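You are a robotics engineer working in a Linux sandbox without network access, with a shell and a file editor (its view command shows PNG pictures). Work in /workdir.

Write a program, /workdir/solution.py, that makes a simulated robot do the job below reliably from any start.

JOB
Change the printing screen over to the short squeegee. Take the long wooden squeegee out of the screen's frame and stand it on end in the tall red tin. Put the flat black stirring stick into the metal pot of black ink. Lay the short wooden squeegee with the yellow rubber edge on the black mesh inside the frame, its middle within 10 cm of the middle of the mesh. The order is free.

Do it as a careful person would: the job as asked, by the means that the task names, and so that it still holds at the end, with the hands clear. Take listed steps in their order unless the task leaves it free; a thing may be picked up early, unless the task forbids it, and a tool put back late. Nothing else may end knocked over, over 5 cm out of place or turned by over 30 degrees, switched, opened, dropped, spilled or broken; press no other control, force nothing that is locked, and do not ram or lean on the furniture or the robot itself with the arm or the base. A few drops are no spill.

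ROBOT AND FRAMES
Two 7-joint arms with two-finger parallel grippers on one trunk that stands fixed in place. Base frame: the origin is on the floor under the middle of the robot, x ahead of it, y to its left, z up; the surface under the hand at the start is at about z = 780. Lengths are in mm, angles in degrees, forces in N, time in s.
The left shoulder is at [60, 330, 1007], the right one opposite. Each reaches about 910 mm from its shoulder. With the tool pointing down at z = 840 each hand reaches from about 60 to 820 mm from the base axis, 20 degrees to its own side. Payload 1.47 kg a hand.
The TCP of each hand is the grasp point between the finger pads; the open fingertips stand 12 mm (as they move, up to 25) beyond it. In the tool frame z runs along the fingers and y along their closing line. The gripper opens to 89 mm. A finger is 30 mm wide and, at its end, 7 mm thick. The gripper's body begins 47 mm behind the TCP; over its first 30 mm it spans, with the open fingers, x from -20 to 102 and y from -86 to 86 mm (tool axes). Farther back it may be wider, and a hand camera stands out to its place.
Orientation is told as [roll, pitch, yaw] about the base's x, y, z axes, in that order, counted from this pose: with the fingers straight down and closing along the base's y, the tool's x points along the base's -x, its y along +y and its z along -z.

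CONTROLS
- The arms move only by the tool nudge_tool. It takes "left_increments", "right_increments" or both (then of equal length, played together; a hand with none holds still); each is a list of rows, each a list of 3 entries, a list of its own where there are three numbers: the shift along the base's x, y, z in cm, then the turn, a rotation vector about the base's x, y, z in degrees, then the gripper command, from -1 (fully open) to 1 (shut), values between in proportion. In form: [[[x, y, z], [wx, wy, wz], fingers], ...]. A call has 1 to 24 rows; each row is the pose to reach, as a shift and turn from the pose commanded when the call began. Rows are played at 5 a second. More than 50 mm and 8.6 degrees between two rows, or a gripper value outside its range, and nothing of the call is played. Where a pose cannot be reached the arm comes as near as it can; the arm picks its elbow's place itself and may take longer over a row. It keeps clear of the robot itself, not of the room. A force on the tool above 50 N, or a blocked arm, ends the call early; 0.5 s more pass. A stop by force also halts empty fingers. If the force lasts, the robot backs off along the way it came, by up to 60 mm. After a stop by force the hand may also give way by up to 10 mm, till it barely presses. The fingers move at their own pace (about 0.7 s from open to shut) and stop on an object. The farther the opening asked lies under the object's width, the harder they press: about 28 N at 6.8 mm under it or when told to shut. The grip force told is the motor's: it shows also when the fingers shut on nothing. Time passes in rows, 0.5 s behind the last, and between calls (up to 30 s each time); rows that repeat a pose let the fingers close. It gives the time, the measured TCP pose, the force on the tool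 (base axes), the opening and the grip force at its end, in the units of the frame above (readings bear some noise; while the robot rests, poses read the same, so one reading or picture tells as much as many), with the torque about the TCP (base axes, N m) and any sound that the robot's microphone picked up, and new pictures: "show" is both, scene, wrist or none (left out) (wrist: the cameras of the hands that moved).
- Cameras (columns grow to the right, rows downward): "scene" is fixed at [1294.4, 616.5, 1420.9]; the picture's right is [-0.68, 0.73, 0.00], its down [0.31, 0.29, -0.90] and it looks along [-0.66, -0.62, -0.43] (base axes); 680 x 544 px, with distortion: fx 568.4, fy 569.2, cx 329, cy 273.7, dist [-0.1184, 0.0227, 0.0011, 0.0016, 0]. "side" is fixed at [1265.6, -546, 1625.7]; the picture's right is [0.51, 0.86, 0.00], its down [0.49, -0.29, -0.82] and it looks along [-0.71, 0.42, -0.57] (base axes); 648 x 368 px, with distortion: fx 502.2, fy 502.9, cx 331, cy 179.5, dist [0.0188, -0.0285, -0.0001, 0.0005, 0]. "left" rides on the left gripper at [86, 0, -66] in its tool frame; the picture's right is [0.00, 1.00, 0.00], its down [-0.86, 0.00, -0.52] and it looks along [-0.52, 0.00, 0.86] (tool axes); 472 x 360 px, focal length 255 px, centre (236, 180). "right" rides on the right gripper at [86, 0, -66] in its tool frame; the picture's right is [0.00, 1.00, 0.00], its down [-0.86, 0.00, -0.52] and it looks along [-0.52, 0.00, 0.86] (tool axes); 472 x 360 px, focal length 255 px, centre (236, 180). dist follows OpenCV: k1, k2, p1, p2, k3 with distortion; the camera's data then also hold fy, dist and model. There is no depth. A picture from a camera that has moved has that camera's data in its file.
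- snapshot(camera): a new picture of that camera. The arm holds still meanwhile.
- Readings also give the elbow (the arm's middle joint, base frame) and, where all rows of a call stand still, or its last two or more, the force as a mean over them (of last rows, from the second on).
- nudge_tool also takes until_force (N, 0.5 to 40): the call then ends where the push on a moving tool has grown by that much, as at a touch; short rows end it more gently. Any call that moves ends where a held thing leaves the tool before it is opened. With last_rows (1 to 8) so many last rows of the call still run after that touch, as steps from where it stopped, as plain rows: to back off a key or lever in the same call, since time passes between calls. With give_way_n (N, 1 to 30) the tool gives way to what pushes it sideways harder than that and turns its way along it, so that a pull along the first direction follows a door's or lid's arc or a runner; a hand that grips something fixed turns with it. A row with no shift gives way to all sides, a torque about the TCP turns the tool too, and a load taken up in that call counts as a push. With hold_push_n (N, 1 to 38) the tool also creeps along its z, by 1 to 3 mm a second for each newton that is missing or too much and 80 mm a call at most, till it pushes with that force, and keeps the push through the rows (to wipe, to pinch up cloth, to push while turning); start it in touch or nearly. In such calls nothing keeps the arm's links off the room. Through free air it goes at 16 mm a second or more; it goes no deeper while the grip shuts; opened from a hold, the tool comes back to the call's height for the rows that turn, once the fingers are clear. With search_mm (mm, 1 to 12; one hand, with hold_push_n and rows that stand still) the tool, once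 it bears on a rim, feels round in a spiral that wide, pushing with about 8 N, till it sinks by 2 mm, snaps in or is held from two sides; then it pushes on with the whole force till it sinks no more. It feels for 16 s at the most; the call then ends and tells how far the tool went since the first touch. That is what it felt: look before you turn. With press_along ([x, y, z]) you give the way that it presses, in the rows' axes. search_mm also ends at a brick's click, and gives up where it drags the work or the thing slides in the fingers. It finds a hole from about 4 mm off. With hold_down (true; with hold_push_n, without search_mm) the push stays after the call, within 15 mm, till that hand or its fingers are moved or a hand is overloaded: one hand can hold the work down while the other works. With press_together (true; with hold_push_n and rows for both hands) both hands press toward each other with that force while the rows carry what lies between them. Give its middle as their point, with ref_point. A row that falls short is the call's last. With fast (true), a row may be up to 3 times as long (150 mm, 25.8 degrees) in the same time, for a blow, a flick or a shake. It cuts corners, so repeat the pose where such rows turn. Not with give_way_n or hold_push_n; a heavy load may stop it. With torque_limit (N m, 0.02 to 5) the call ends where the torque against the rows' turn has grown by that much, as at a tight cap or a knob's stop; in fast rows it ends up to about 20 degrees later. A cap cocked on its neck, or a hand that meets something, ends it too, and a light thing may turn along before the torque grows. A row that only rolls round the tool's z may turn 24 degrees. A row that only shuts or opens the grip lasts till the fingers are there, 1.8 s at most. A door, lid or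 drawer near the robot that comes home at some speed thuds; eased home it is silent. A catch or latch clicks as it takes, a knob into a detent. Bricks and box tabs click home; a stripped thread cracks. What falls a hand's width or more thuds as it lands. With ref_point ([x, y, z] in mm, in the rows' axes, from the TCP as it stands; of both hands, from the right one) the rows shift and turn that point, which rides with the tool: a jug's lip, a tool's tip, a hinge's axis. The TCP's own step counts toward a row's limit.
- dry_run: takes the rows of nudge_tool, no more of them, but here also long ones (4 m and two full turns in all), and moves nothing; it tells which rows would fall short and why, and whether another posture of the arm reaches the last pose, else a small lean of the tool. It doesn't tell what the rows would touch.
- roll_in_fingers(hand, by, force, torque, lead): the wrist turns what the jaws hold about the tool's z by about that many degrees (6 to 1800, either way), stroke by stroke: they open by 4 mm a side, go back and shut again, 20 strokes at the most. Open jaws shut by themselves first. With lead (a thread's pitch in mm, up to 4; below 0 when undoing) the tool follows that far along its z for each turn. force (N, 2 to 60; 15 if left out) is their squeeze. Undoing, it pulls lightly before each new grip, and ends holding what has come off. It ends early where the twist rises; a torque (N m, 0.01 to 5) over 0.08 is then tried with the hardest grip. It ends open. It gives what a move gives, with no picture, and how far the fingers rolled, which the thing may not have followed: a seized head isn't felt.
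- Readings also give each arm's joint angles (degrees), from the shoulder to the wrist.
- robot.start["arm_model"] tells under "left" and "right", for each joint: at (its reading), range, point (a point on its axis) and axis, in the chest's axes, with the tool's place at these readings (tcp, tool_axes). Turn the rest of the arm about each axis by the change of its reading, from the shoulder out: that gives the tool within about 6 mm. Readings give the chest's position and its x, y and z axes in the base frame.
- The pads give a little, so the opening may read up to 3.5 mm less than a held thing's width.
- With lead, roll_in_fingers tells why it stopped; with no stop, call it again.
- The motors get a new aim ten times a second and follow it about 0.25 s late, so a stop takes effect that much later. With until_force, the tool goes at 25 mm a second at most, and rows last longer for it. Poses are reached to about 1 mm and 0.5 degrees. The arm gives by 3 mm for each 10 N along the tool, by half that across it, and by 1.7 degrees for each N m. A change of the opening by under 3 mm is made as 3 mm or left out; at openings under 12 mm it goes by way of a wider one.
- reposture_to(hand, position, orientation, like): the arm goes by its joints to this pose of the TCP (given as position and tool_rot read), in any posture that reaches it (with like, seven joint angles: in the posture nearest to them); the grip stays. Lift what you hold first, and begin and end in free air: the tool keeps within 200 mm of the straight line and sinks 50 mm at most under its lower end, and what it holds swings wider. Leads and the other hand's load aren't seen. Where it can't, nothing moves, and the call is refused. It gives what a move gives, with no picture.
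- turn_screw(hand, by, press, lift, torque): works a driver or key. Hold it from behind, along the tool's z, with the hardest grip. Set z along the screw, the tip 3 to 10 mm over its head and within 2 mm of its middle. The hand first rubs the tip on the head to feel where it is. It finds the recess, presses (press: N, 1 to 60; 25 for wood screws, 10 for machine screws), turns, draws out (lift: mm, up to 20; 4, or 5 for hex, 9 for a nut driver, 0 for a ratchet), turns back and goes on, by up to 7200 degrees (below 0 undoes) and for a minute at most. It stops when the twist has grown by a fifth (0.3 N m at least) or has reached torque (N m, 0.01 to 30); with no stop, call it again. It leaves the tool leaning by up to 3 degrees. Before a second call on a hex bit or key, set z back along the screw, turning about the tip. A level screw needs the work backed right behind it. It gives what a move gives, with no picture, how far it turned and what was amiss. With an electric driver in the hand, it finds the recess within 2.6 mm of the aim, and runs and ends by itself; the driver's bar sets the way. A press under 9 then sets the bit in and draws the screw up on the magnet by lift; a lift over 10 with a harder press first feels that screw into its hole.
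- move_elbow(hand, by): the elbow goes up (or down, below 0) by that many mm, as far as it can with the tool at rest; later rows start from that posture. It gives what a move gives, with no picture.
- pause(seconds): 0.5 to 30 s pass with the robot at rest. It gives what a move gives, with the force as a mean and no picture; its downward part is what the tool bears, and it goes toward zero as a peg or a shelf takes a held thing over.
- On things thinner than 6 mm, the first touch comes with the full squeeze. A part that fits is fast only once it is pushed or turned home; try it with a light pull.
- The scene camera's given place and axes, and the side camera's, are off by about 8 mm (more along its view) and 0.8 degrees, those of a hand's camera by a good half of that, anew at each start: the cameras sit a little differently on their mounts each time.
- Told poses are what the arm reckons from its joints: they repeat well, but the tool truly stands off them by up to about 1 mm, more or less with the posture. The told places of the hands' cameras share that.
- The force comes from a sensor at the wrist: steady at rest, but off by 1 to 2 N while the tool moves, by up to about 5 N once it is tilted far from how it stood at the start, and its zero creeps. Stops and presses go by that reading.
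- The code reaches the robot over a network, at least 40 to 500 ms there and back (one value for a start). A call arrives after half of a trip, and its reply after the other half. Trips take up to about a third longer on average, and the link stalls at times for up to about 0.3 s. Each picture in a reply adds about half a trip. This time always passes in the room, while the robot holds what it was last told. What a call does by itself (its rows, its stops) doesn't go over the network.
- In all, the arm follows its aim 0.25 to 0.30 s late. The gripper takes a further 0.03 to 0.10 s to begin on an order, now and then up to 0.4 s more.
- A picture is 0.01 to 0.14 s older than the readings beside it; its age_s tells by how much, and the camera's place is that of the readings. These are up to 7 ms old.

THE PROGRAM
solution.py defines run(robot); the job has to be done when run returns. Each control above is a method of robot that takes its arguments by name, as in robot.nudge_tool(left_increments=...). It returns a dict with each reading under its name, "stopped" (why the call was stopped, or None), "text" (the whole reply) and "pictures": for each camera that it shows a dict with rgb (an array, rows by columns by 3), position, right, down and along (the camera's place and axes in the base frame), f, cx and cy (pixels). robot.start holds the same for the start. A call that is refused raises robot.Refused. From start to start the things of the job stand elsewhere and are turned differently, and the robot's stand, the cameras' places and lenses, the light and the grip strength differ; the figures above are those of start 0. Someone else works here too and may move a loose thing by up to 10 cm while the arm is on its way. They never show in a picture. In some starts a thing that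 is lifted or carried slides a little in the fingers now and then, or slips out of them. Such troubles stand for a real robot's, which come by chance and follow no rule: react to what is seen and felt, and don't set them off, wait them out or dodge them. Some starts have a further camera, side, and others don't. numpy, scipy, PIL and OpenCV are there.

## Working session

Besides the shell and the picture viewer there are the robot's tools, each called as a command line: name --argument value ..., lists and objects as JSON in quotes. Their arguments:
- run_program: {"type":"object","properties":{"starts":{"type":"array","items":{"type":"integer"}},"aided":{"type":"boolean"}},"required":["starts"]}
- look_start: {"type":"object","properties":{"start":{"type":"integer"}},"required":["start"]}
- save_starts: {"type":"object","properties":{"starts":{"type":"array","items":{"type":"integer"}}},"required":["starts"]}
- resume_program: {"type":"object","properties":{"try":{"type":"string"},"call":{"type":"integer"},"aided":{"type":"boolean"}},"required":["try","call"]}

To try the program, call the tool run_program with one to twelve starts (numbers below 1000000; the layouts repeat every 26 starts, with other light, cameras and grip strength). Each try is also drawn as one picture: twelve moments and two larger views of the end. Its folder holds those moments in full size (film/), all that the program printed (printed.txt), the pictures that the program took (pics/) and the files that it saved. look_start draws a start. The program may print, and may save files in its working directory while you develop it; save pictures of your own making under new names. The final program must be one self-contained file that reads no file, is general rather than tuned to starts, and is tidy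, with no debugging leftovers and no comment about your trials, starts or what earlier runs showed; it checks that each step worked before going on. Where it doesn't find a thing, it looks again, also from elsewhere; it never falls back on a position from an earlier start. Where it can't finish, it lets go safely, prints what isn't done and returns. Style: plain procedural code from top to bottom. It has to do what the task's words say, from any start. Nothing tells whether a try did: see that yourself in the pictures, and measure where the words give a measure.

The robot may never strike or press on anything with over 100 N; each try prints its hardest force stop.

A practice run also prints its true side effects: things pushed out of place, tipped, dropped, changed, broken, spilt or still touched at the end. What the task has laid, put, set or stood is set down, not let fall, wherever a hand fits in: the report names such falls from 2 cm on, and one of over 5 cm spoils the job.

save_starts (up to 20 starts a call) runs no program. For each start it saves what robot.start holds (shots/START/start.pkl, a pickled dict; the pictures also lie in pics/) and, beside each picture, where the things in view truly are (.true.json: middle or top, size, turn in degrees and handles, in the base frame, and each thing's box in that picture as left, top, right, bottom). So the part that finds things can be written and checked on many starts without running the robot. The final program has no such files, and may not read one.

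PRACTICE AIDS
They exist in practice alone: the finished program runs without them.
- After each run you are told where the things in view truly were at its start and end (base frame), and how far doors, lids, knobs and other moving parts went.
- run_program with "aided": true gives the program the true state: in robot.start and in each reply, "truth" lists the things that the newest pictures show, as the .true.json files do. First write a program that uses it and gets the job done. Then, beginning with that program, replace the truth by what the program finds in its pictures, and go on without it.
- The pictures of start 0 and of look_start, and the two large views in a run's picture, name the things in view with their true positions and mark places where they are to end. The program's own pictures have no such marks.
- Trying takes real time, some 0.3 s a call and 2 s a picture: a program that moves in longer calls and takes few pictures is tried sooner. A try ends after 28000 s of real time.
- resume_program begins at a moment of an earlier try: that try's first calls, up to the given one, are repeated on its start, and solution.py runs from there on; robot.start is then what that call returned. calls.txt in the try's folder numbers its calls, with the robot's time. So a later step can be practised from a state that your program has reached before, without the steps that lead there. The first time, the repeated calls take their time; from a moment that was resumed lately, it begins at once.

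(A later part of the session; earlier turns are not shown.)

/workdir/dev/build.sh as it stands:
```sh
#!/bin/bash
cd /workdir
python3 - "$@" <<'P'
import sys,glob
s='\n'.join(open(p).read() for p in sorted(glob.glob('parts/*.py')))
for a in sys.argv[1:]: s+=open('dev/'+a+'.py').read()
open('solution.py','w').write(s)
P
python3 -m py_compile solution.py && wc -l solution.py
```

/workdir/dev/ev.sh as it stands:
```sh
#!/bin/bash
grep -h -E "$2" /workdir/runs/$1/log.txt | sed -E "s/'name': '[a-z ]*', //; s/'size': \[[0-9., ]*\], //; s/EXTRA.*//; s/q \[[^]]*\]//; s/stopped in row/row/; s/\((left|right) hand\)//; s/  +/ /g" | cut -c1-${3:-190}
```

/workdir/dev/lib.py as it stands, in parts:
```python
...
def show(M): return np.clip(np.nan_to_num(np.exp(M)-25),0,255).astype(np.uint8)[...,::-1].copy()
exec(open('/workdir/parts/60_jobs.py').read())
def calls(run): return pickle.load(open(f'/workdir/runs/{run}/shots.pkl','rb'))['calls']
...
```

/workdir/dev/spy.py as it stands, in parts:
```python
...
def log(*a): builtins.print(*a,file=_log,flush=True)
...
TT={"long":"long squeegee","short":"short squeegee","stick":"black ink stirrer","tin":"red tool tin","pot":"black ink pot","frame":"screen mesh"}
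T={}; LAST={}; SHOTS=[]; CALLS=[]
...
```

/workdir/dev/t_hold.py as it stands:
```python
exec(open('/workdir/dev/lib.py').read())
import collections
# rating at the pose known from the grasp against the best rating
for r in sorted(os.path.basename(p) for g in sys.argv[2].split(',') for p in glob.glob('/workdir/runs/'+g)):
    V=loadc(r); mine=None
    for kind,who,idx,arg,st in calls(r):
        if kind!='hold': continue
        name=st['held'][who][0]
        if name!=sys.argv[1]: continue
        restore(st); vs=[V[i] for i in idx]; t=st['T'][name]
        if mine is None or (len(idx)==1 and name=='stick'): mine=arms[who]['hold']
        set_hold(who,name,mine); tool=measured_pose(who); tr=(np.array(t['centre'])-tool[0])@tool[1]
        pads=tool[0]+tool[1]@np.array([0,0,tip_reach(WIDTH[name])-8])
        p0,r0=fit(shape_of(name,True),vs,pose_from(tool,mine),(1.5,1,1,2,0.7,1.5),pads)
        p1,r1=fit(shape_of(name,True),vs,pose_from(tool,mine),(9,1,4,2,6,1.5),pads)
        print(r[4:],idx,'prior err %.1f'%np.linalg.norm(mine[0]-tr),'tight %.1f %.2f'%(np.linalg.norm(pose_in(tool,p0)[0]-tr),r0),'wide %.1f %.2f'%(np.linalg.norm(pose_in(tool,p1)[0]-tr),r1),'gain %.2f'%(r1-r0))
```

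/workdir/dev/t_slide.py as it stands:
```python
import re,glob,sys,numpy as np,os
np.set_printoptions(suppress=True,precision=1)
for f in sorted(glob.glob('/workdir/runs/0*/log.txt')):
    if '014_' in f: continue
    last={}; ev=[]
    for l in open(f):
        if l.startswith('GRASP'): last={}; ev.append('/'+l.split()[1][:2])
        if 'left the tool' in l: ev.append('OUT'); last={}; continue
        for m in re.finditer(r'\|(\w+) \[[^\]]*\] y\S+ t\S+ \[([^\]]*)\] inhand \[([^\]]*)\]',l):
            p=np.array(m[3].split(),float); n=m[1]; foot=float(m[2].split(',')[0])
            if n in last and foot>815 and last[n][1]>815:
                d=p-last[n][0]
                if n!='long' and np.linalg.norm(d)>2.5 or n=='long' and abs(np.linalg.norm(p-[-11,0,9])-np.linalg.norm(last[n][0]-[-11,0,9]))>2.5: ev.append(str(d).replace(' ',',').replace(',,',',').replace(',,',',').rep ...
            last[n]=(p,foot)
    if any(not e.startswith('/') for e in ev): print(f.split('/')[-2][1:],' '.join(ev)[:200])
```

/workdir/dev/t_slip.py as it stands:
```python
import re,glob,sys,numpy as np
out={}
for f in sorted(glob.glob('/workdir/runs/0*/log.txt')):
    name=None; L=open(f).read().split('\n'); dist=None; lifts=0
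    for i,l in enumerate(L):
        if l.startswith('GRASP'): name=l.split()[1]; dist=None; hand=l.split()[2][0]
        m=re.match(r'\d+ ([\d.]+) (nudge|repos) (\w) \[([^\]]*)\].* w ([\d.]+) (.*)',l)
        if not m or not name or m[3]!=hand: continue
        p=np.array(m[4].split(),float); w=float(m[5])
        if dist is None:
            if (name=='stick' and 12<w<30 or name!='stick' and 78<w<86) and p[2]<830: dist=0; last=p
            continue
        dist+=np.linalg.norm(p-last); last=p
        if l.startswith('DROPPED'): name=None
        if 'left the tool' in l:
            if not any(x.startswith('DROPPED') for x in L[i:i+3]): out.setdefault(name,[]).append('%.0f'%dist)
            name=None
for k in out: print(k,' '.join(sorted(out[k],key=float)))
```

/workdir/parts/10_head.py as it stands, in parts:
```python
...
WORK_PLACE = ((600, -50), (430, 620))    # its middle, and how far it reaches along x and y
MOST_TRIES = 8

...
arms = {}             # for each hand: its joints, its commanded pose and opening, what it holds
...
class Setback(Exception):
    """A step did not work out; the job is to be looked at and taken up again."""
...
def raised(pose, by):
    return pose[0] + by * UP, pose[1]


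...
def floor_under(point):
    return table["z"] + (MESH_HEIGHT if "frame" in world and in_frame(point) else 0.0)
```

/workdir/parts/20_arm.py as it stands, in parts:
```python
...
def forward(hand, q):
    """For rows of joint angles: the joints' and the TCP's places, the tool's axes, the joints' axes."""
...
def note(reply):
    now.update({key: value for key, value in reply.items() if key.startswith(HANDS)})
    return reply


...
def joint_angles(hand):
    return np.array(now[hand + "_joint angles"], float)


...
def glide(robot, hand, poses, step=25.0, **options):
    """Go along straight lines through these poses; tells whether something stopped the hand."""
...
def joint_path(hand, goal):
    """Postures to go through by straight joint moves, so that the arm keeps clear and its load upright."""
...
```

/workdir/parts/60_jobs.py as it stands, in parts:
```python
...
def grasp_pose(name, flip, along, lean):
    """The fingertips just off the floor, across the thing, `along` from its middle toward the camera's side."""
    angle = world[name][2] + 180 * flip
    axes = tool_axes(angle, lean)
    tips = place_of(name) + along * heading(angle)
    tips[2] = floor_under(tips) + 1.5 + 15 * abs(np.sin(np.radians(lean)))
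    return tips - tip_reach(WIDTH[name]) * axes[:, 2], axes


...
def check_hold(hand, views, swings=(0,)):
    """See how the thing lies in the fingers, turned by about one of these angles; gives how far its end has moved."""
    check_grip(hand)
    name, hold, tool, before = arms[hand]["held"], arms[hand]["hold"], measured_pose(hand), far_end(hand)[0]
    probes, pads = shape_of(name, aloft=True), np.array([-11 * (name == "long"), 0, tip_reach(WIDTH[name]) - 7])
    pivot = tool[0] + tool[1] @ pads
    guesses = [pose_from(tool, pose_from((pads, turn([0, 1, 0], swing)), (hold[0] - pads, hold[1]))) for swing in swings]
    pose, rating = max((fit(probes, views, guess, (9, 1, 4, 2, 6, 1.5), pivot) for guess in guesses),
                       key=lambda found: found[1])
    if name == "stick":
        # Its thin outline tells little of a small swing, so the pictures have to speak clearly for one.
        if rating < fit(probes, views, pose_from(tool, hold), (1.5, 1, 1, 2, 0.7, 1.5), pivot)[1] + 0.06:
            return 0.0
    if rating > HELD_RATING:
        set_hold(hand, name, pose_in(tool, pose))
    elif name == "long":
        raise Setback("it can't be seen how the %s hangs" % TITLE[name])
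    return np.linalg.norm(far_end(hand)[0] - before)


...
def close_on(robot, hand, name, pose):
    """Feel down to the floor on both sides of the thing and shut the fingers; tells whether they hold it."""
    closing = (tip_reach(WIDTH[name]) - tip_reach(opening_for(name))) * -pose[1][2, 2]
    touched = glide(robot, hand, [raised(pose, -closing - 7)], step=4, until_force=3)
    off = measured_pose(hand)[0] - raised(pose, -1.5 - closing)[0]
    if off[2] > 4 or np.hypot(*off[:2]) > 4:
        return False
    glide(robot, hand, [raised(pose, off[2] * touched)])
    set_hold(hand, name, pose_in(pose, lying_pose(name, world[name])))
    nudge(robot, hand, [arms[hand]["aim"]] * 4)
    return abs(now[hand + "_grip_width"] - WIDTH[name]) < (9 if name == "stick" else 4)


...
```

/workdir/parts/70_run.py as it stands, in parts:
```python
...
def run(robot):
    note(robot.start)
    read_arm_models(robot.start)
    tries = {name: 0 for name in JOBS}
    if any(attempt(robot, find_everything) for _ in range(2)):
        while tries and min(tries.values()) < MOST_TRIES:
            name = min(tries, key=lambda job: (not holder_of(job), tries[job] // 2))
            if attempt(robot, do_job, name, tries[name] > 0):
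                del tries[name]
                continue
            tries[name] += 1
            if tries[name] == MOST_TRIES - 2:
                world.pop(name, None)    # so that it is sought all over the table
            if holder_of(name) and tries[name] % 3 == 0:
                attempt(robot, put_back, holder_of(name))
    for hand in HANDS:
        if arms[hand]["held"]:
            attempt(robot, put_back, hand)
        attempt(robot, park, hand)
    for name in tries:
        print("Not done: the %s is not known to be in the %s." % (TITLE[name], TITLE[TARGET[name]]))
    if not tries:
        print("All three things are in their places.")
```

```bash
cd /workdir && python3 - <<'P'
p='parts/60_jobs.py'; s=open(p).read()
s=s.replace('"""The fingertips just off the floor, across','"""The fingertips down on the floor, across')
s=s.replace('floor_under(tips) + 1.5 + 15 *','floor_under(tips) + 15 *')
s=s.replace('glide(robot, hand, [raised(pose, -closing - 7)], step=4, until_force=3)','glide(robot, hand, [raised(pose, -closing - 6)], step=4, until_force=3)')
s=s.replace('raised(pose, -1.5 - closing)[0]','raised(pose, -closing)[0]')
s=s.replace('''    if name == "stick":
        # Its thin outline tells little of a small swing, so the pictures have to speak clearly for one.
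''','''    if name != "long":
        # A small outline tells little of a small swing, so the pictures have to speak clearly for one.
''')
open(p,'w').write(s)
p='parts/10_head.py'; s=open(p).read()
s=s.replace('MOST_TRIES = 8','MOST_TRIES = 14')
open(p,'w').write(s)
p='parts/70_run.py'; s=open(p).read()
s=s.replace('if tries[name] == MOST_TRIES - 2:','if tries[name] == MOST_TRIES - 4:')
open(p,'w').write(s)
P
python3 dev/t_hold.py short '01[2357]_*' | awk '{print $0}' | sort -k12 -n | awk '$NF>0.035 || $5>3' | head -30; dev/build.sh spy
```

```text
start11 [24] prior err 0.5 tight 1.5 0.73 wide 3.3 0.77 gain 0.04
start14 [26] prior err 0.4 tight 1.9 0.75 wide 4.0 0.81 gain 0.06
start18 [28] prior err 1.7 tight 1.6 0.81 wide 6.5 0.86 gain 0.05
start22 [41] prior err 19.7 tight 20.0 0.24 wide 7.1 0.36 gain 0.12
start22 [42] prior err 19.2 tight 20.1 0.24 wide 9.1 0.43 gain 0.20
start32 [179] prior err 4.8 tight 1.1 0.75 wide 6.8 0.76 gain 0.01
start32 [180] prior err 4.5 tight 1.7 0.82 wide 1.6 0.82 gain -0.00
start32 [51] prior err 22.7 tight 22.4 0.40 wide 43.2 0.60 gain 0.20
start32 [59] prior err 5.1 tight 4.4 0.53 wide 1.7 0.69 gain 0.16
start32 [60] prior err 5.7 tight 4.8 0.65 wide 1.2 0.84 gain 0.20
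start6 [31] prior err 3.8 tight 4.0 0.74 wide 1.1 0.84 gain 0.10
start6 [32] prior err 8.3 tight 9.6 0.67 wide 1.7 0.78 gain 0.12
start9 [32] prior err 8.1 tight 7.6 0.82 wide 1.1 0.92 gain 0.10
1441 solution.py
```

```bash
cd /workdir && cat > dev/drop.py <<'P'

# dev: let go of each thing once on purpose, somewhere along its way
DROPPED=set()
def _let_go(robot,hand):
    name=arms[hand]['held']; DROPPED.add(name)
    robot.nudge_tool(**{hand+'_increments':[[[0,0,0],[0,0,0],-1.0]]*3})
    note(robot.nudge_tool(**{hand+'_increments':[[[0,0,0],[0,0,0],1.0]]*4}))
    log('DROPPED',name,T.get(TT[name]))
    raise Setback('dropped on purpose')
def _rng(hand): return np.random.default_rng(int(abs(joint_angles(hand)).sum()*100)+SEED)
_travel=travel
def travel(robot,hand,goal):
    name=arms[hand]['held']
    if name and name not in DROPPED and name in DROP:
        start=joint_angles(hand); corner=joint_path(hand,goal)[0]
        q=start+np.linspace(0,1,60)[:,None]*(corner-start); P=forward(hand,q)[0][:,7]
        d=np.linalg.norm((P-P[0]),axis=1); want=_rng(hand).uniform(*{'short':(55,190),'long':(0,40),'stick':(10,150)}[name])
        _travel(robot,hand,q[np.argmin(abs(d-want))]); _let_go(robot,hand)
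    _travel(robot,hand,goal)
_carry=carry
def carry(robot,hand,poses,step=25.0):
    if arms[hand]['held']=='long' and 'long' in DROP and 'long' not in DROPPED and len(poses)==5:
        k=_rng(hand).integers(2,6)
        if k<5: _carry(robot,hand,poses[:k],step); _let_go(robot,hand)
    _carry(robot,hand,poses,step)
DROP=('short','stick'); SEED=0
P
dev/build.sh spy
```

```text
1441 solution.py
```

run_program --starts '[34,35,36,37,38,39,40,41,42,43,44,45]' --aided true

```text
start 34: the program ran to its end; ended at 322 s after 194 calls; force stops 0; side effects: none; picture: runs/018_start34/film.png
truly, at the start (base frame, mm): long squeegee middle [634.0, 48.0, 796.0], turned -90.0 degrees; red tool tin middle [354.0, -381.0, 865.0], turned -100.0 degrees; black ink stirrer middle [483.0, -52.0, 783.0], turned 81.0 degrees; black ink pot middle [460.0, 163.0, 823.0], turned 124.0 degrees; short squeegee middle [374.0, -95.0, 790.0], turned -90.0 degrees; screen mesh top [810.0, 48.0, 786.0], turned -90.0 degrees
truly, at the end (base frame, mm): long squeegee middle [356.0, -383.0, 931.0], turned -22.0 degrees; red tool tin middle [354.0, -381.0, 865.0], turned -100.0 degrees; black ink stirrer middle [476.0, 128.0, 861.0], turned 120.0 degrees; black ink pot middle [459.0, 157.0, 823.0], turned 129.0 degrees; short squeegee middle [772.0, 58.0, 796.0], turned -31.0 degrees; screen mesh top [810.0, 48.0, 786.0], turned -90.0 degrees
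truly, parts that move: printing screen turns from 0 (shut) to 100 (open) degrees: -0 at the start, -0 to -0 on the way, -0 at the end; middle wing screw turns from 0 (shut) to 180 (open) degrees: 0 at the start, 0 to 0 on the way, 0 at the end; left wing screw turns from 0 (shut) to 180 (open) degrees: 0 at the start, 0 to 0 on the way, 0 at the end; right wing screw turns from 0 (shut) to 180 (open) degrees: 0 at the start, 0 to 0 on the way, 0 at the end
Setback: the stirring stick has moved.
Setback: the stirring stick has slipped out of the hand.
The stirring stick is no longer in the hand.
All three things are in their places.

start 35: the program ran to its end; ended at 268 s after 174 calls; force stops 0; side effects: none; picture: runs/018_start35/film.png
truly, at the start (base frame, mm): long squeegee middle [634.0, 48.0, 796.0], turned -90.0 degrees; red tool tin middle [363.0, -402.0, 865.0], turned -25.0 degrees; black ink stirrer middle [268.0, 195.0, 783.0], turned -85.0 degrees; black ink pot middle [457.0, 310.0, 823.0], turned 66.0 degrees; short squeegee middle [374.0, -95.0, 790.0], turned -90.0 degrees; screen mesh top [810.0, 48.0, 786.0], turned -90.0 degrees
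truly, at the end (base frame, mm): long squeegee middle [360.0, -404.0, 931.0], turned -27.0 degrees; red tool tin middle [363.0, -402.0, 865.0], turned -25.0 degrees; black ink stirrer middle [479.0, 331.0, 859.0], turned -135.0 degrees; black ink pot middle [456.0, 309.0, 823.0], turned 65.0 degrees; short squeegee middle [773.0, 60.0, 796.0], turned -30.0 degrees; screen mesh top [810.0, 48.0, 786.0], turned -90.0 degrees
truly, parts that move: printing screen turns from 0 (shut) to 100 (open) degrees: -0 at the start, -0 to -0 on the way, -0 at the end; middle wing screw turns from 0 (shut) to 180 (open) degrees: 0 at the start, 0 to 0 on the way, 0 at the end; left wing screw turns from 0 (shut) to 180 (open) degrees: 0 at the start, 0 to 0 on the way, 0 at the end; right wing screw turns from 0 (shut) to 180 (open) degrees: 0 at the start, 0 to 0 on the way, 0 at the end
Setback: the stirring stick has moved.
All three things are in their places.

start 36: the program ran to its end; ended at 281 s after 143 calls; force stops 0; side effects: none; picture: runs/018_start36/film.png
truly, at the start (base frame, mm): long squeegee middle [684.0, -2.0, 796.0], turned -90.0 degrees; red tool tin middle [473.0, -436.0, 865.0], turned -141.0 degrees; black ink stirrer middle [320.0, 17.0, 783.0], turned -92.0 degrees; black ink pot middle [520.0, 258.0, 823.0], turned 151.0 degrees; short squeegee middle [424.0, -145.0, 790.0], turned -90.0 degrees; screen mesh top [860.0, -2.0, 786.0], turned -90.0 degrees
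truly, at the end (base frame, mm): long squeegee middle [473.0, -434.0, 931.0], turned -124.0 degrees; red tool tin middle [473.0, -436.0, 865.0], turned -141.0 degrees; black ink stirrer middle [546.0, 279.0, 861.0], turned -142.0 degrees; black ink pot middle [520.0, 258.0, 823.0], turned 151.0 degrees; short squeegee middle [824.0, 6.0, 796.0], turned -30.0 degrees; screen mesh top [860.0, -2.0, 786.0], turned -90.0 degrees
truly, parts that move: printing screen turns from 0 (shut) to 100 (open) degrees: -0 at the start, -0 to -0 on the way, -0 at the end; middle wing screw turns from 0 (shut) to 180 (open) degrees: 0 at the start, 0 to 0 on the way, 0 at the end; left wing screw turns from 0 (shut) to 180 (open) degrees: 0 at the start, 0 to 0 on the way, 0 at the end; right wing screw turns from 0 (shut) to 180 (open) degrees: 0 at the start, 0 to 0 on the way, 0 at the end
All three things are in their places.

start 37: the program ran to its end; ended at 221 s after 143 calls; force stops 0; side effects: none; picture: runs/018_start37/film.png
truly, at the start (base frame, mm): long squeegee middle [634.0, -2.0, 796.0], turned -90.0 degrees; red tool tin middle [300.0, -477.0, 865.0], turned -13.0 degrees; black ink stirrer middle [423.0, 81.0, 783.0], turned 68.0 degrees; black ink pot middle [459.0, 253.0, 823.0], turned 100.0 degrees; short squeegee middle [374.0, -145.0, 790.0], turned -90.0 degrees; screen mesh top [810.0, -2.0, 786.0], turned -90.0 degrees
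truly, at the end (base frame, mm): long squeegee middle [298.0, -479.0, 931.0], turned -56.0 degrees; red tool tin middle [300.0, -477.0, 865.0], turned -13.0 degrees; black ink stirrer middle [432.0, 260.0, 860.0], turned -15.0 degrees; black ink pot middle [463.0, 252.0, 823.0], turned 100.0 degrees; short squeegee middle [812.0, -5.0, 796.0], turned -150.0 degrees; screen mesh top [810.0, -2.0, 786.0], turned -90.0 degrees
truly, parts that move: printing screen turns from 0 (shut) to 100 (open) degrees: -0 at the start, -0 to -0 on the way, -0 at the end; middle wing screw turns from 0 (shut) to 180 (open) degrees: 0 at the start, 0 to 0 on the way, 0 at the end; right wing screw turns from 0 (shut) to 180 (open) degrees: 0 at the start, 0 to 0 on the way, 0 at the end; left wing screw turns from 0 (shut) to 180 (open) degrees: 0 at the start, 0 to 0 on the way, 0 at the end
All three things are in their places.

start 38: the program ran to its end; ended at 328 s after 181 calls; force stops 0; side effects: none; picture: runs/018_start38/film.png
truly, at the start (base frame, mm): long squeegee middle [634.0, -2.0, 796.0], turned -90.0 degrees; red tool tin middle [408.0, -426.0, 865.0], turned -25.0 degrees; black ink stirrer middle [470.0, -159.0, 783.0], turned 76.0 degrees; black ink pot middle [473.0, 141.0, 823.0], turned -60.0 degrees; short squeegee middle [374.0, -145.0, 790.0], turned -90.0 degrees; screen mesh top [810.0, -2.0, 786.0], turned -90.0 degrees
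truly, at the end (base frame, mm): long squeegee middle [406.0, -427.0, 931.0], turned -25.0 degrees; red tool tin middle [408.0, -426.0, 865.0], turned -25.0 degrees; black ink stirrer middle [444.0, 133.0, 859.0], turned 15.0 degrees; black ink pot middle [475.0, 141.0, 823.0], turned -60.0 degrees; short squeegee middle [812.0, -7.0, 796.0], turned -150.0 degrees; screen mesh top [810.0, -2.0, 786.0], turned -90.0 degrees
truly, parts that move: printing screen turns from 0 (shut) to 100 (open) degrees: -0 at the start, -0 to -0 on the way, -0 at the end; right wing screw turns from 0 (shut) to 180 (open) degrees: 0 at the start, 0 to 0 on the way, 0 at the end; middle wing screw turns from 0 (shut) to 180 (open) degrees: 0 at the start, 0 to 0 on the way, 0 at the end; left wing screw turns from 0 (shut) to 180 (open) degrees: 0 at the start, 0 to 0 on the way, 0 at the end
Setback: the long squeegee has slipped out of the hand.
The long squeegee is no longer in the hand.
All three things are in their places.

start 39: the program ran to its end; ended at 689 s after 398 calls; force stops 0; side effects: none; picture: runs/018_start39/film.png
truly, at the start (base frame, mm): long squeegee middle [634.0, 48.0, 796.0], turned -90.0 degrees; red tool tin middle [373.0, -459.0, 865.0], turned -36.0 degrees; black ink stirrer middle [333.0, 80.0, 783.0], turned 36.0 degrees; black ink pot middle [460.0, 304.0, 823.0], turned 81.0 degrees; short squeegee middle [374.0, -95.0, 790.0], turned -90.0 degrees; screen mesh top [810.0, 48.0, 786.0], turned -90.0 degrees
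truly, at the end (base frame, mm): long squeegee middle [373.0, -463.0, 931.0], turned -77.0 degrees; red tool tin middle [373.0, -459.0, 865.0], turned -36.0 degrees; black ink stirrer middle [467.0, 274.0, 859.0], turned 105.0 degrees; black ink pot middle [460.0, 304.0, 823.0], turned 80.0 degrees; short squeegee middle [772.0, 68.0, 796.0], turned -31.0 degrees; screen mesh top [810.0, 48.0, 786.0], turned -90.0 degrees
truly, parts that move: printing screen turns from 0 (shut) to 100 (open) degrees: -0 at the start, -0 to -0 on the way, -0 at the end; middle wing screw turns from 0 (shut) to 180 (open) degrees: 0 at the start, 0 to 0 on the way, 0 at the end; left wing screw turns from 0 (shut) to 180 (open) degrees: 0 at the start, 0 to 0 on the way, 0 at the end; right wing screw turns from 0 (shut) to 180 (open) degrees: 0 at the start, 0 to 0 on the way, 0 at the end
Setback: the stirring stick has slipped out of the hand.
The stirring stick is no longer in the hand.
Setback: the stirring stick has moved.
Setback: the stirring stick has moved.
Setback: the stirring stick has moved.
Setback: the stirring stick has moved.
Setback: the stirring stick has moved.
Setback: the stirring stick has moved.
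Setback: the ink pot is not where it was.
All three things are in their places.

start 40: the program ran to its end; ended at 282 s after 174 calls; force stops 0; side effects: none; picture: runs/018_start40/film.png
truly, at the start (base frame, mm): long squeegee middle [634.0, 48.0, 796.0], turned -90.0 degrees; red tool tin middle [375.0, -502.0, 865.0], turned -126.0 degrees; black ink stirrer middle [298.0, 158.0, 783.0], turned -101.0 degrees; black ink pot middle [460.0, 238.0, 823.0], turned 163.0 degrees; short squeegee middle [374.0, -95.0, 790.0], turned -90.0 degrees; screen mesh top [810.0, 48.0, 786.0], turned -90.0 degrees
truly, at the end (base frame, mm): long squeegee middle [375.0, -503.0, 932.0], turned 101.0 degrees; red tool tin middle [375.0, -502.0, 865.0], turned -126.0 degrees; black ink stirrer middle [489.0, 252.0, 860.0], turned -150.0 degrees; black ink pot middle [460.0, 238.0, 823.0], turned 163.0 degrees; short squeegee middle [772.0, 67.0, 796.0], turned -31.0 degrees; screen mesh top [810.0, 48.0, 786.0], turned -90.0 degrees
truly, parts that move: printing screen turns from 0 (shut) to 100 (open) degrees: -0 at the start, -0 to -0 on the way, -0 at the end; middle wing screw turns from 0 (shut) to 180 (open) degrees: 0 at the start, 0 to 0 on the way, 0 at the end; left wing screw turns from 0 (shut) to 180 (open) degrees: 0 at the start, 0 to 0 on the way, 0 at the end; right wing screw turns from 0 (shut) to 180 (open) degrees: 0 at the start, 0 to 0 on the way, 0 at the end
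Setback: the hand with the short squeegee was stopped.
The short squeegee is no longer in the hand.
All three things are in their places.

start 41: the program ran to its end; ended at 245 s after 147 calls; force stops 0; side effects: none; picture: runs/018_start41/film.png
truly, at the start (base frame, mm): long squeegee middle [634.0, 48.0, 796.0], turned -90.0 degrees; red tool tin middle [381.0, -435.0, 865.0], turned -15.0 degrees; black ink stirrer middle [485.0, -23.0, 783.0], turned -87.0 degrees; black ink pot middle [364.0, 245.0, 823.0], turned 85.0 degrees; short squeegee middle [374.0, -95.0, 790.0], turned -90.0 degrees; screen mesh top [810.0, 48.0, 786.0], turned -90.0 degrees
truly, at the end (base frame, mm): long squeegee middle [379.0, -437.0, 931.0], turned -15.0 degrees; red tool tin middle [381.0, -435.0, 865.0], turned -15.0 degrees; black ink stirrer middle [336.0, 253.0, 859.0], turned -17.0 degrees; black ink pot middle [367.0, 244.0, 823.0], turned 86.0 degrees; short squeegee middle [774.0, 69.0, 796.0], turned -31.0 degrees; screen mesh top [810.0, 48.0, 786.0], turned -90.0 degrees
truly, parts that move: printing screen turns from 0 (shut) to 100 (open) degrees: -0 at the start, -0 to -0 on the way, -0 at the end; middle wing screw turns from 0 (shut) to 180 (open) degrees: 0 at the start, 0 to 0 on the way, 0 at the end; left wing screw turns from 0 (shut) to 180 (open) degrees: 0 at the start, 0 to 0 on the way, 0 at the end; right wing screw turns from 0 (shut) to 180 (open) degrees: 0 at the start, 0 to 0 on the way, 0 at the end
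All three things are in their places.

start 42: the program ran to its end; ended at 908 s after 578 calls; force stops 0; side effects: short squeegee was dropped, not set down; short squeegee was let fall 10 cm into its place; picture: runs/018_start42/film.png
truly, at the start (base frame, mm): long squeegee middle [634.0, 48.0, 796.0], turned -90.0 degrees; red tool tin middle [316.0, -298.0, 865.0], turned 79.0 degrees; black ink stirrer middle [340.0, 198.0, 783.0], turned -83.0 degrees; black ink pot middle [455.0, 157.0, 823.0], turned -45.0 degrees; short squeegee middle [374.0, -95.0, 790.0], turned -90.0 degrees; screen mesh top [810.0, 48.0, 786.0], turned -90.0 degrees
truly, at the end (base frame, mm): long squeegee middle [314.0, -302.0, 931.0], turned 94.0 degrees; red tool tin middle [316.0, -298.0, 865.0], turned 79.0 degrees; black ink stirrer middle [485.0, 166.0, 859.0], turned -164.0 degrees; black ink pot middle [455.0, 157.0, 823.0], turned -45.0 degrees; short squeegee middle [440.0, -105.0, 821.0], turned -83.0 degrees; screen mesh top [810.0, 48.0, 786.0], turned -90.0 degrees
truly, parts that move: printing screen turns from 0 (shut) to 100 (open) degrees: -0 at the start, -0 to -0 on the way, -0 at the end; right wing screw turns from 0 (shut) to 180 (open) degrees: 0 at the start, 0 to 0 on the way, 0 at the end
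Setback: the left arm was stopped on its way.
The short squeegee is no longer in the hand.
Setback: the short squeegee can't be found.
Setback: the short squeegee can't be found.
Setback: the short squeegee can't be found.
Setback: the fingers did not get hold of the short squeegee.
Setback: the fingers did not get hold of the short squeegee.
Setback: the fingers did not get hold of the short squeegee.
Setback: the fingers did not get hold of the short squeegee.
Setback: the short squeegee can't be found.
Setback: the fingers did not get hold of the short squeegee.
Setback: the short squeegee can't be found.
Setback: the short squeegee can't be found.
Setback: the short squeegee can't be found.
Setback: the short squeegee can't be found.
Not done: the short squeegee is not known to be in the screen.

start 43: the program ran to its end; ended at 627 s after 354 calls; force stops 0; side effects: none; picture: runs/018_start43/film.png
truly, at the start (base frame, mm): long squeegee middle [634.0, 48.0, 796.0], turned -90.0 degrees; red tool tin middle [406.0, -454.0, 865.0], turned 60.0 degrees; black ink stirrer middle [331.0, 165.0, 783.0], turned 101.0 degrees; black ink pot middle [457.0, 155.0, 823.0], turned 137.0 degrees; short squeegee middle [374.0, -95.0, 790.0], turned -90.0 degrees; screen mesh top [810.0, 48.0, 786.0], turned -90.0 degrees
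truly, at the end (base frame, mm): long squeegee middle [405.0, -456.0, 931.0], turned 74.0 degrees; red tool tin middle [406.0, -454.0, 865.0], turned 60.0 degrees; black ink stirrer middle [489.0, 154.0, 859.0], turned 178.0 degrees; black ink pot middle [457.0, 155.0, 823.0], turned 137.0 degrees; short squeegee middle [771.0, 59.0, 796.0], turned -30.0 degrees; screen mesh top [810.0, 48.0, 786.0], turned -90.0 degrees
truly, parts that move: printing screen turns from 0 (shut) to 100 (open) degrees: -0 at the start, -0 to -0 on the way, -0 at the end; middle wing screw turns from 0 (shut) to 180 (open) degrees: 0 at the start, 0 to 0 on the way, 0 at the end; left wing screw turns from 0 (shut) to 180 (open) degrees: 0 at the start, 0 to 0 on the way, 0 at the end; right wing screw turns from 0 (shut) to 180 (open) degrees: 0 at the start, 0 to 0 on the way, 0 at the end
Setback: the long squeegee has slipped out of the hand.
The long squeegee is no longer in the hand.
Setback: the hand with the short squeegee was stopped.
The short squeegee is no longer in the hand.
Setback: the left arm was stopped on its way.
The stirring stick is no longer in the hand.
Setback: the stirring stick has slipped out of the hand.
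The stirring stick is no longer in the hand.
Setback: the stirring stick has slipped out of the hand.
The stirring stick is no longer in the hand.
Setback: the stirring stick has moved.
All three things are in their places.

start 44: the program ran to its end; ended at 227 s after 145 calls; force stops 0; side effects: none; picture: runs/018_start44/film.png
truly, at the start (base frame, mm): long squeegee middle [634.0, 48.0, 796.0], turned -90.0 degrees; red tool tin middle [313.0, -329.0, 865.0], turned 3.0 degrees; black ink stirrer middle [332.0, 112.0, 783.0], turned -94.0 degrees; black ink pot middle [429.0, 74.0, 823.0], turned 119.0 degrees; short squeegee middle [374.0, -95.0, 790.0], turned -90.0 degrees; screen mesh top [810.0, 48.0, 786.0], turned -90.0 degrees
truly, at the end (base frame, mm): long squeegee middle [313.0, -330.0, 931.0], turned 5.0 degrees; red tool tin middle [313.0, -329.0, 865.0], turned 3.0 degrees; black ink stirrer middle [457.0, 89.0, 859.0], turned -153.0 degrees; black ink pot middle [429.0, 74.0, 823.0], turned 119.0 degrees; short squeegee middle [773.0, 59.0, 796.0], turned -30.0 degrees; screen mesh top [810.0, 48.0, 786.0], turned -90.0 degrees
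truly, parts that move: printing screen turns from 0 (shut) to 100 (open) degrees: -0 at the start, -0 to -0 on the way, -0 at the end; middle wing screw turns from 0 (shut) to 180 (open) degrees: 0 at the start, 0 to 0 on the way, 0 at the end; left wing screw turns from 0 (shut) to 180 (open) degrees: 0 at the start, 0 to 0 on the way, 0 at the end; right wing screw turns from 0 (shut) to 180 (open) degrees: 0 at the start, 0 to 0 on the way, 0 at the end
All three things are in their places.

start 45: the program ran to its end; ended at 281 s after 177 calls; force stops 0; side effects: none; picture: runs/018_start45/film.png
truly, at the start (base frame, mm): long squeegee middle [634.0, 148.0, 796.0], turned -90.0 degrees; red tool tin middle [398.0, -422.0, 865.0], turned -96.0 degrees; black ink stirrer middle [312.0, 254.0, 783.0], turned 112.0 degrees; black ink pot middle [469.0, 260.0, 823.0], turned -36.0 degrees; short squeegee middle [374.0, 5.0, 790.0], turned -90.0 degrees; screen mesh top [810.0, 148.0, 786.0], turned -90.0 degrees
truly, at the end (base frame, mm): long squeegee middle [398.0, -423.0, 931.0], turned -76.0 degrees; red tool tin middle [398.0, -422.0, 865.0], turned -96.0 degrees; black ink stirrer middle [477.0, 230.0, 859.0], turned 106.0 degrees; black ink pot middle [468.0, 261.0, 823.0], turned -37.0 degrees; short squeegee middle [809.0, 143.0, 796.0], turned -30.0 degrees; screen mesh top [810.0, 148.0, 786.0], turned -90.0 degrees
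truly, parts that move: printing screen turns from 0 (shut) to 100 (open) degrees: -0 at the start, -0 to -0 on the way, -0 at the end; middle wing screw turns from 0 (shut) to 180 (open) degrees: 0 at the start, 0 to 0 on the way, 0 at the end; left wing screw turns from 0 (shut) to 180 (open) degrees: 0 at the start, 0 to 0 on the way, 0 at the end; right wing screw turns from 0 (shut) to 180 (open) degrees: 0 at the start, 0 to 0 on the way, 0 at the end
Setback: the stirring stick has moved.
All three things are in their places.
```

```bash
cd /workdir && python3 dev/t_slide.py | grep "^18"; python3 dev/t_slip.py; for s in 34 38 39 43; do grep -B3 "PRINT Setback.*\(slipped\|stopped\)" runs/018_start$s/log.txt | grep -v "LOCATE\|snap\|^--\|PRINT\|HOLD" | sed -E "s/q \[[^]]*\]//; s/EXTRA.*//; s/  +/ /g; s/stopped in //; s/\((left|right) hand\)//; s/the held thing left the tool/OUT/; s/^/$s /" | cut -c1-190; done; dev/ev.sh 018_start39 "^(LOCATE (stick|pot)|PRINT|LEANING|GRASP stick)" 150 | tail -42
```

```text
18_start36 /lo /sh /st [-0.8,0.9,4.1]
18_start38 /lo OUT /lo [-1.8,-1.,6.1] /sh /st [3.2,1.7,1.3]
18_start39 /lo [1.4,-0.8,5.1] /sh /st OUT /st /st /st /st /st /st /st
18_start40 /lo [-3.,-0.1,5.2] /sh OUT /sh /st
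18_start42 /lo /sh OUT /st /sh /sh /sh /sh /sh
18_start43 /lo OUT /lo /sh OUT /sh /st OUT /st OUT /st OUT /st /st [-0.6,-0.3,6.3] [2.7,-0.6,3.2]
short 41 48 50 53 53 55 58 61 75 80 80 83 92 94 99 218 236 267 271
long 44 55 75 130 137 179
stick 44 50 58 85 216
34 164 263.3 nudge l [ 449.3 151.6 1061.4] [ 0.1 -65.1 -135. ] Fz -0.7 w 20.7 
34 165 268.8 nudge l [446.6 148.2 969.6] [ 0. -59.1 -135. ] Fz -0.6 w 20.7 |stick [446. 148. 903.] y46.0 t69 [808.0, 998.0] inhand [56.9 -0.3 34.7]
34 166 272.9 nudge l [424.2 126.4 922.7] [ 0.2 -41.9 -135.2] Fz -0.7 w 0.0 STOP row 18 : touch |stick [442. 134. 863.] y53.0 t50 [784.0, 943.0] inhand [53.3 7. 32.4] SHIFT |pot [460. 159. 82
38 51 92.9 nudge r [ 635.1 -112.9 807.1] [ 0.1 36.1 -89.6] Fz 0.6 w 88.8 
38 52 94.7 nudge r [ 635. -113. 806.9] [ -0.1 36.1 -89.7] Fz 0.2 w 83.2 
38 53 97.0 nudge r [ 634.3 -103.5 881.1] [ 0.3 36. -89.5] Fz 0.1 w 0.0 STOP row 7 : OUT |long [642. -1. 796.] y-91.0 t84 [780.0, 813.0] inhand [ 32.8 7.9 129.1] SHIFT 
39 121 206.5 nudge l [276.9 38.4 809. ] [ 0. 29.9 -143.6] Fz 0.7 w 36.0 
39 122 208.2 nudge l [276.8 38.5 810.2] [ 0. 29.9 -143.6] Fz 0.7 w 19.6 
39 123 209.8 nudge l [276.5 37.5 859.7] [ 0.1 29.9 -143.6] Fz 0.4 w 0.0 STOP row 5 : OUT 
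43 52 90.5 nudge r [633.5 -61.7 807.3] [ 0.1 36.2 -89.9] Fz 0.2 w 88.8 
43 53 92.2 nudge r [633.7 -62. 807.5] [ 0. 36.2 -89.9] Fz 0.0 w 83.2 
43 54 94.1 nudge r [633.6 -55.7 862.2] [ 0.3 36.2 -89.8] Fz 0.2 w 0.0 STOP row 6 : OUT 
43 130 233.9 nudge l [373. -90.7 798. ] [ 0. 15. 90.2] Fz -0.1 w 88.8 
43 131 235.7 nudge l [373.2 -90.8 798.5] [ 0. 15. 90.3] Fz 1.3 w 82.8 
43 132 237.5 nudge l [373.2 -90.7 853.5] [-0.1 15.1 90.2] Fz -0.4 w 11.6 STOP row 6 : OUT |short [379. -95. 790.] y-88.0 t84 [774.0, 806.0] inhand [-12.4 -5.7 62.4] SHIFT 
43 192 343.7 repos r [ 220.1 -619.6 1260.6] [ -0.1 10. 120. ] Fz 0.1 w 88.8 
43 193 345.9 repos l [ 377. 118.1 1014.4] [ -6.3 -27.8 -69.5] Fz -0.4 w 0.0 STOP stopped : OUT |stick [363. 82. 783.] y108.0 t0 [780.0, 787.0] inhand [ 82.3 -1.7 219.7] SHIFT 
43 226 403.5 nudge r [385.3 12.1 808.1] [ -0.1 39.7 -71.4] Fz 0.2 w 36.4 
43 227 405.5 nudge r [385.7 12.1 808.9] [ -0.1 39.8 -71.3] Fz 2.0 w 19.6 
43 228 406.9 nudge r [384.9 11.9 853.3] [ 0. 39.7 -71.3] Fz 0.0 w 0.0 STOP row 5 : OUT 
43 262 467.7 nudge r [384.5 9.3 808.2] [ 0.1 40.1 -72. ] Fz 0.6 w 36.0 
43 263 469.7 nudge r [384.6 9.2 808.7] [ 0.1 40.1 -72. ] Fz 1.1 w 19.6 
43 264 471.8 nudge r [384.5 9. 893.4] [ 0.2 40.1 -72.1] Fz 0.2 w 0.0 STOP row 8 : OUT |stick [368. 59. 783.] y108.0 t0 [780.0, 787.0] inhand [-30.8 -0.7 118.4] SHIFT 
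LOCATE stick [50] True [332. 78.2 36. ] err [ 1. -0.8 0. ] 0.74 0.54 0.53 0.48 0.58 0.46 0.74 0.4s
LOCATE stick [51] True [332.8 78.6 36.1] err [ 1.8 -0.4 0.1] 0.64 0.74 0.57 0.65 0.61 0.57 0.74 0.3s
LOCATE stick [52] True [321. 70.2 36.5] err [-10. -8.8 0.5] 0.57 0.74 0.63 0.68 0.56 0.63 0.69 0.2s
PRINT Setback: the stirring stick has moved.
LOCATE pot [53, 54] True [460.2 304. -90. ] err [0.2 0. 0. ] 0.72 0.13 0.13 0.24 0.72 0.2s
LEANING stick [55, 56] None None best 0.61 flat 0.60 true [331.0, 79.0, 783.0] 0
LOCATE stick [55, 56] True [331.3 78.5 36.2] err [ 0.3 -0.5 0.2] 0.60 0.52 0.55 0.53 0.52 0.48 0.60 0.4s
GRASP stick left [ 0. -60. 30. 3.3]
LOCATE stick [57] True [332. 78.6 36. ] err [ 1. -0.4 -0. ] 0.73 0.55 0.51 0.52 0.57 0.47 0.73 0.2s
LOCATE stick [58] True [332.8 78.8 36.1] err [ 1.8 -0.2 0.1] 0.65 0.71 0.53 0.69 0.59 0.51 0.72 0.1s
LOCATE stick [59] True [321.9 70.6 35.9] err [-9.1 -8.4 -0.1] 0.60 0.74 0.65 0.70 0.56 0.62 0.74 0.2s
PRINT Setback: the stirring stick has moved.
LOCATE pot [60, 61] True [460. 303.9 -90. ] err [-0. -0.1 0. ] 0.72 0.25 0.12 0.18 0.72 0.2s
LEANING stick [62, 63] None None best 0.61 flat 0.60 true [331.0, 79.0, 783.0] 0
LOCATE stick [62, 63] True [331.1 78.3 36.1] err [ 0.1 -0.7 0.1] 0.60 0.51 0.50 0.56 0.53 0.52 0.60 0.4s
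GRASP stick left [ 0. -60. 30. 3.3]
LOCATE stick [64] True [332. 78.3 36. ] err [ 1. -0.7 0. ] 0.74 0.54 0.51 0.45 0.58 0.47 0.74 0.2s
LOCATE stick [65] True [332.9 78.7 36.1] err [ 1.9 -0.3 0.1] 0.56 0.73 0.59 0.63 0.61 0.58 0.73 0.2s
LOCATE stick [66] True [326.7 74.7 36.5] err [-4.3 -4.3 0.5] 0.60 0.74 0.65 0.69 0.56 0.66 0.71 0.2s
PRINT Setback: the stirring stick has moved.
LOCATE pot [67, 68] True [460.2 304.2 -90. ] err [0.2 0.2 0. ] 0.74 0.18 0.13 0.13 0.74 0.2s
LEANING stick [69, 70] None None best 0.61 flat 0.60 true [331.0, 79.0, 783.0] 0
LOCATE stick [69, 70] True [331.2 78.2 36.1] err [ 0.2 -0.8 0.1] 0.60 0.49 0.50 0.58 0.53 0.51 0.60 0.3s
GRASP stick left [ 0. -60. 30. 3.3]
LOCATE stick [71] True [331.9 78.6 36. ] err [ 0.9 -0.4 -0. ] 0.75 0.54 0.52 0.51 0.58 0.46 0.75 0.1s
LOCATE stick [72] True [332.7 78.6 36.1] err [ 1.7 -0.4 0.1] 0.64 0.71 0.55 0.68 0.59 0.51 0.72 0.2s
LOCATE stick [73] True [326.6 74.6 36.4] err [-4.4 -4.4 0.4] 0.55 0.71 0.62 0.69 0.61 0.61 0.70 0.2s
PRINT Setback: the stirring stick has moved.
LOCATE pot [74, 75] True [460.3 304.3 -90. ] err [0.3 0.3 0. ] 0.72 0.14 0.17 0.23 0.72 0.2s
LEANING stick [76, 77] None None best 0.61 flat 0.61 true [331.0, 79.0, 783.0] 0
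LOCATE stick [76, 77] True [331.4 78.2 36.2] err [ 0.4 -0.8 0.2] 0.61 0.49 0.57 0.50 0.54 0.50 0.61 0.4s
GRASP stick left [ 0. -60. 30. 3.3]
LOCATE stick [78] True [332.3 78.3 36. ] err [ 1.3 -0.7 -0. ] 0.74 0.55 0.53 0.45 0.57 0.47 0.74 0.2s
LOCATE stick [79] True [333.1 78.7 36.2] err [ 2.1 -0.3 0.2] 0.64 0.72 0.54 0.63 0.56 0.55 0.72 0.2s
LOCATE stick [80] True [333.4 78.9 36.2] err [ 2.4 -0.1 0.2] 0.57 0.72 0.68 0.64 0.69 0.63 0.72 0.2s
LOCATE pot [82, 83] False [460.3 304.3 -90. ] err 0.41 0.09 0.22 0.15 0.41 0.1s
PRINT Setback: the ink pot is not where it was.
LOCATE pot [84, 85] True [459.8 303.8 -90. ] err [-0.2 -0.2 0. ] 0.71 0.15 0.14 0.12 0.71 0.2s
LOCATE pot [87, 88] True [459.1 303.8 -90. ] err [-0.9 -0.2 0. ] 0.42 0.10 0.10 0.17 0.43 0.2s
LOCATE pot [89] True [458.5 305.2 -90. ] err [-1.5 0.2 0. ] 0.23 0.14 0.17 0.10 0.45 0.1s
LOCATE pot [90, 91] True [460.6 305. -90. ] err [0.6 1. 0. ] 0.55 0.18 0.12 0.16 0.55 0.1s
PRINT All three things are in their places.
```

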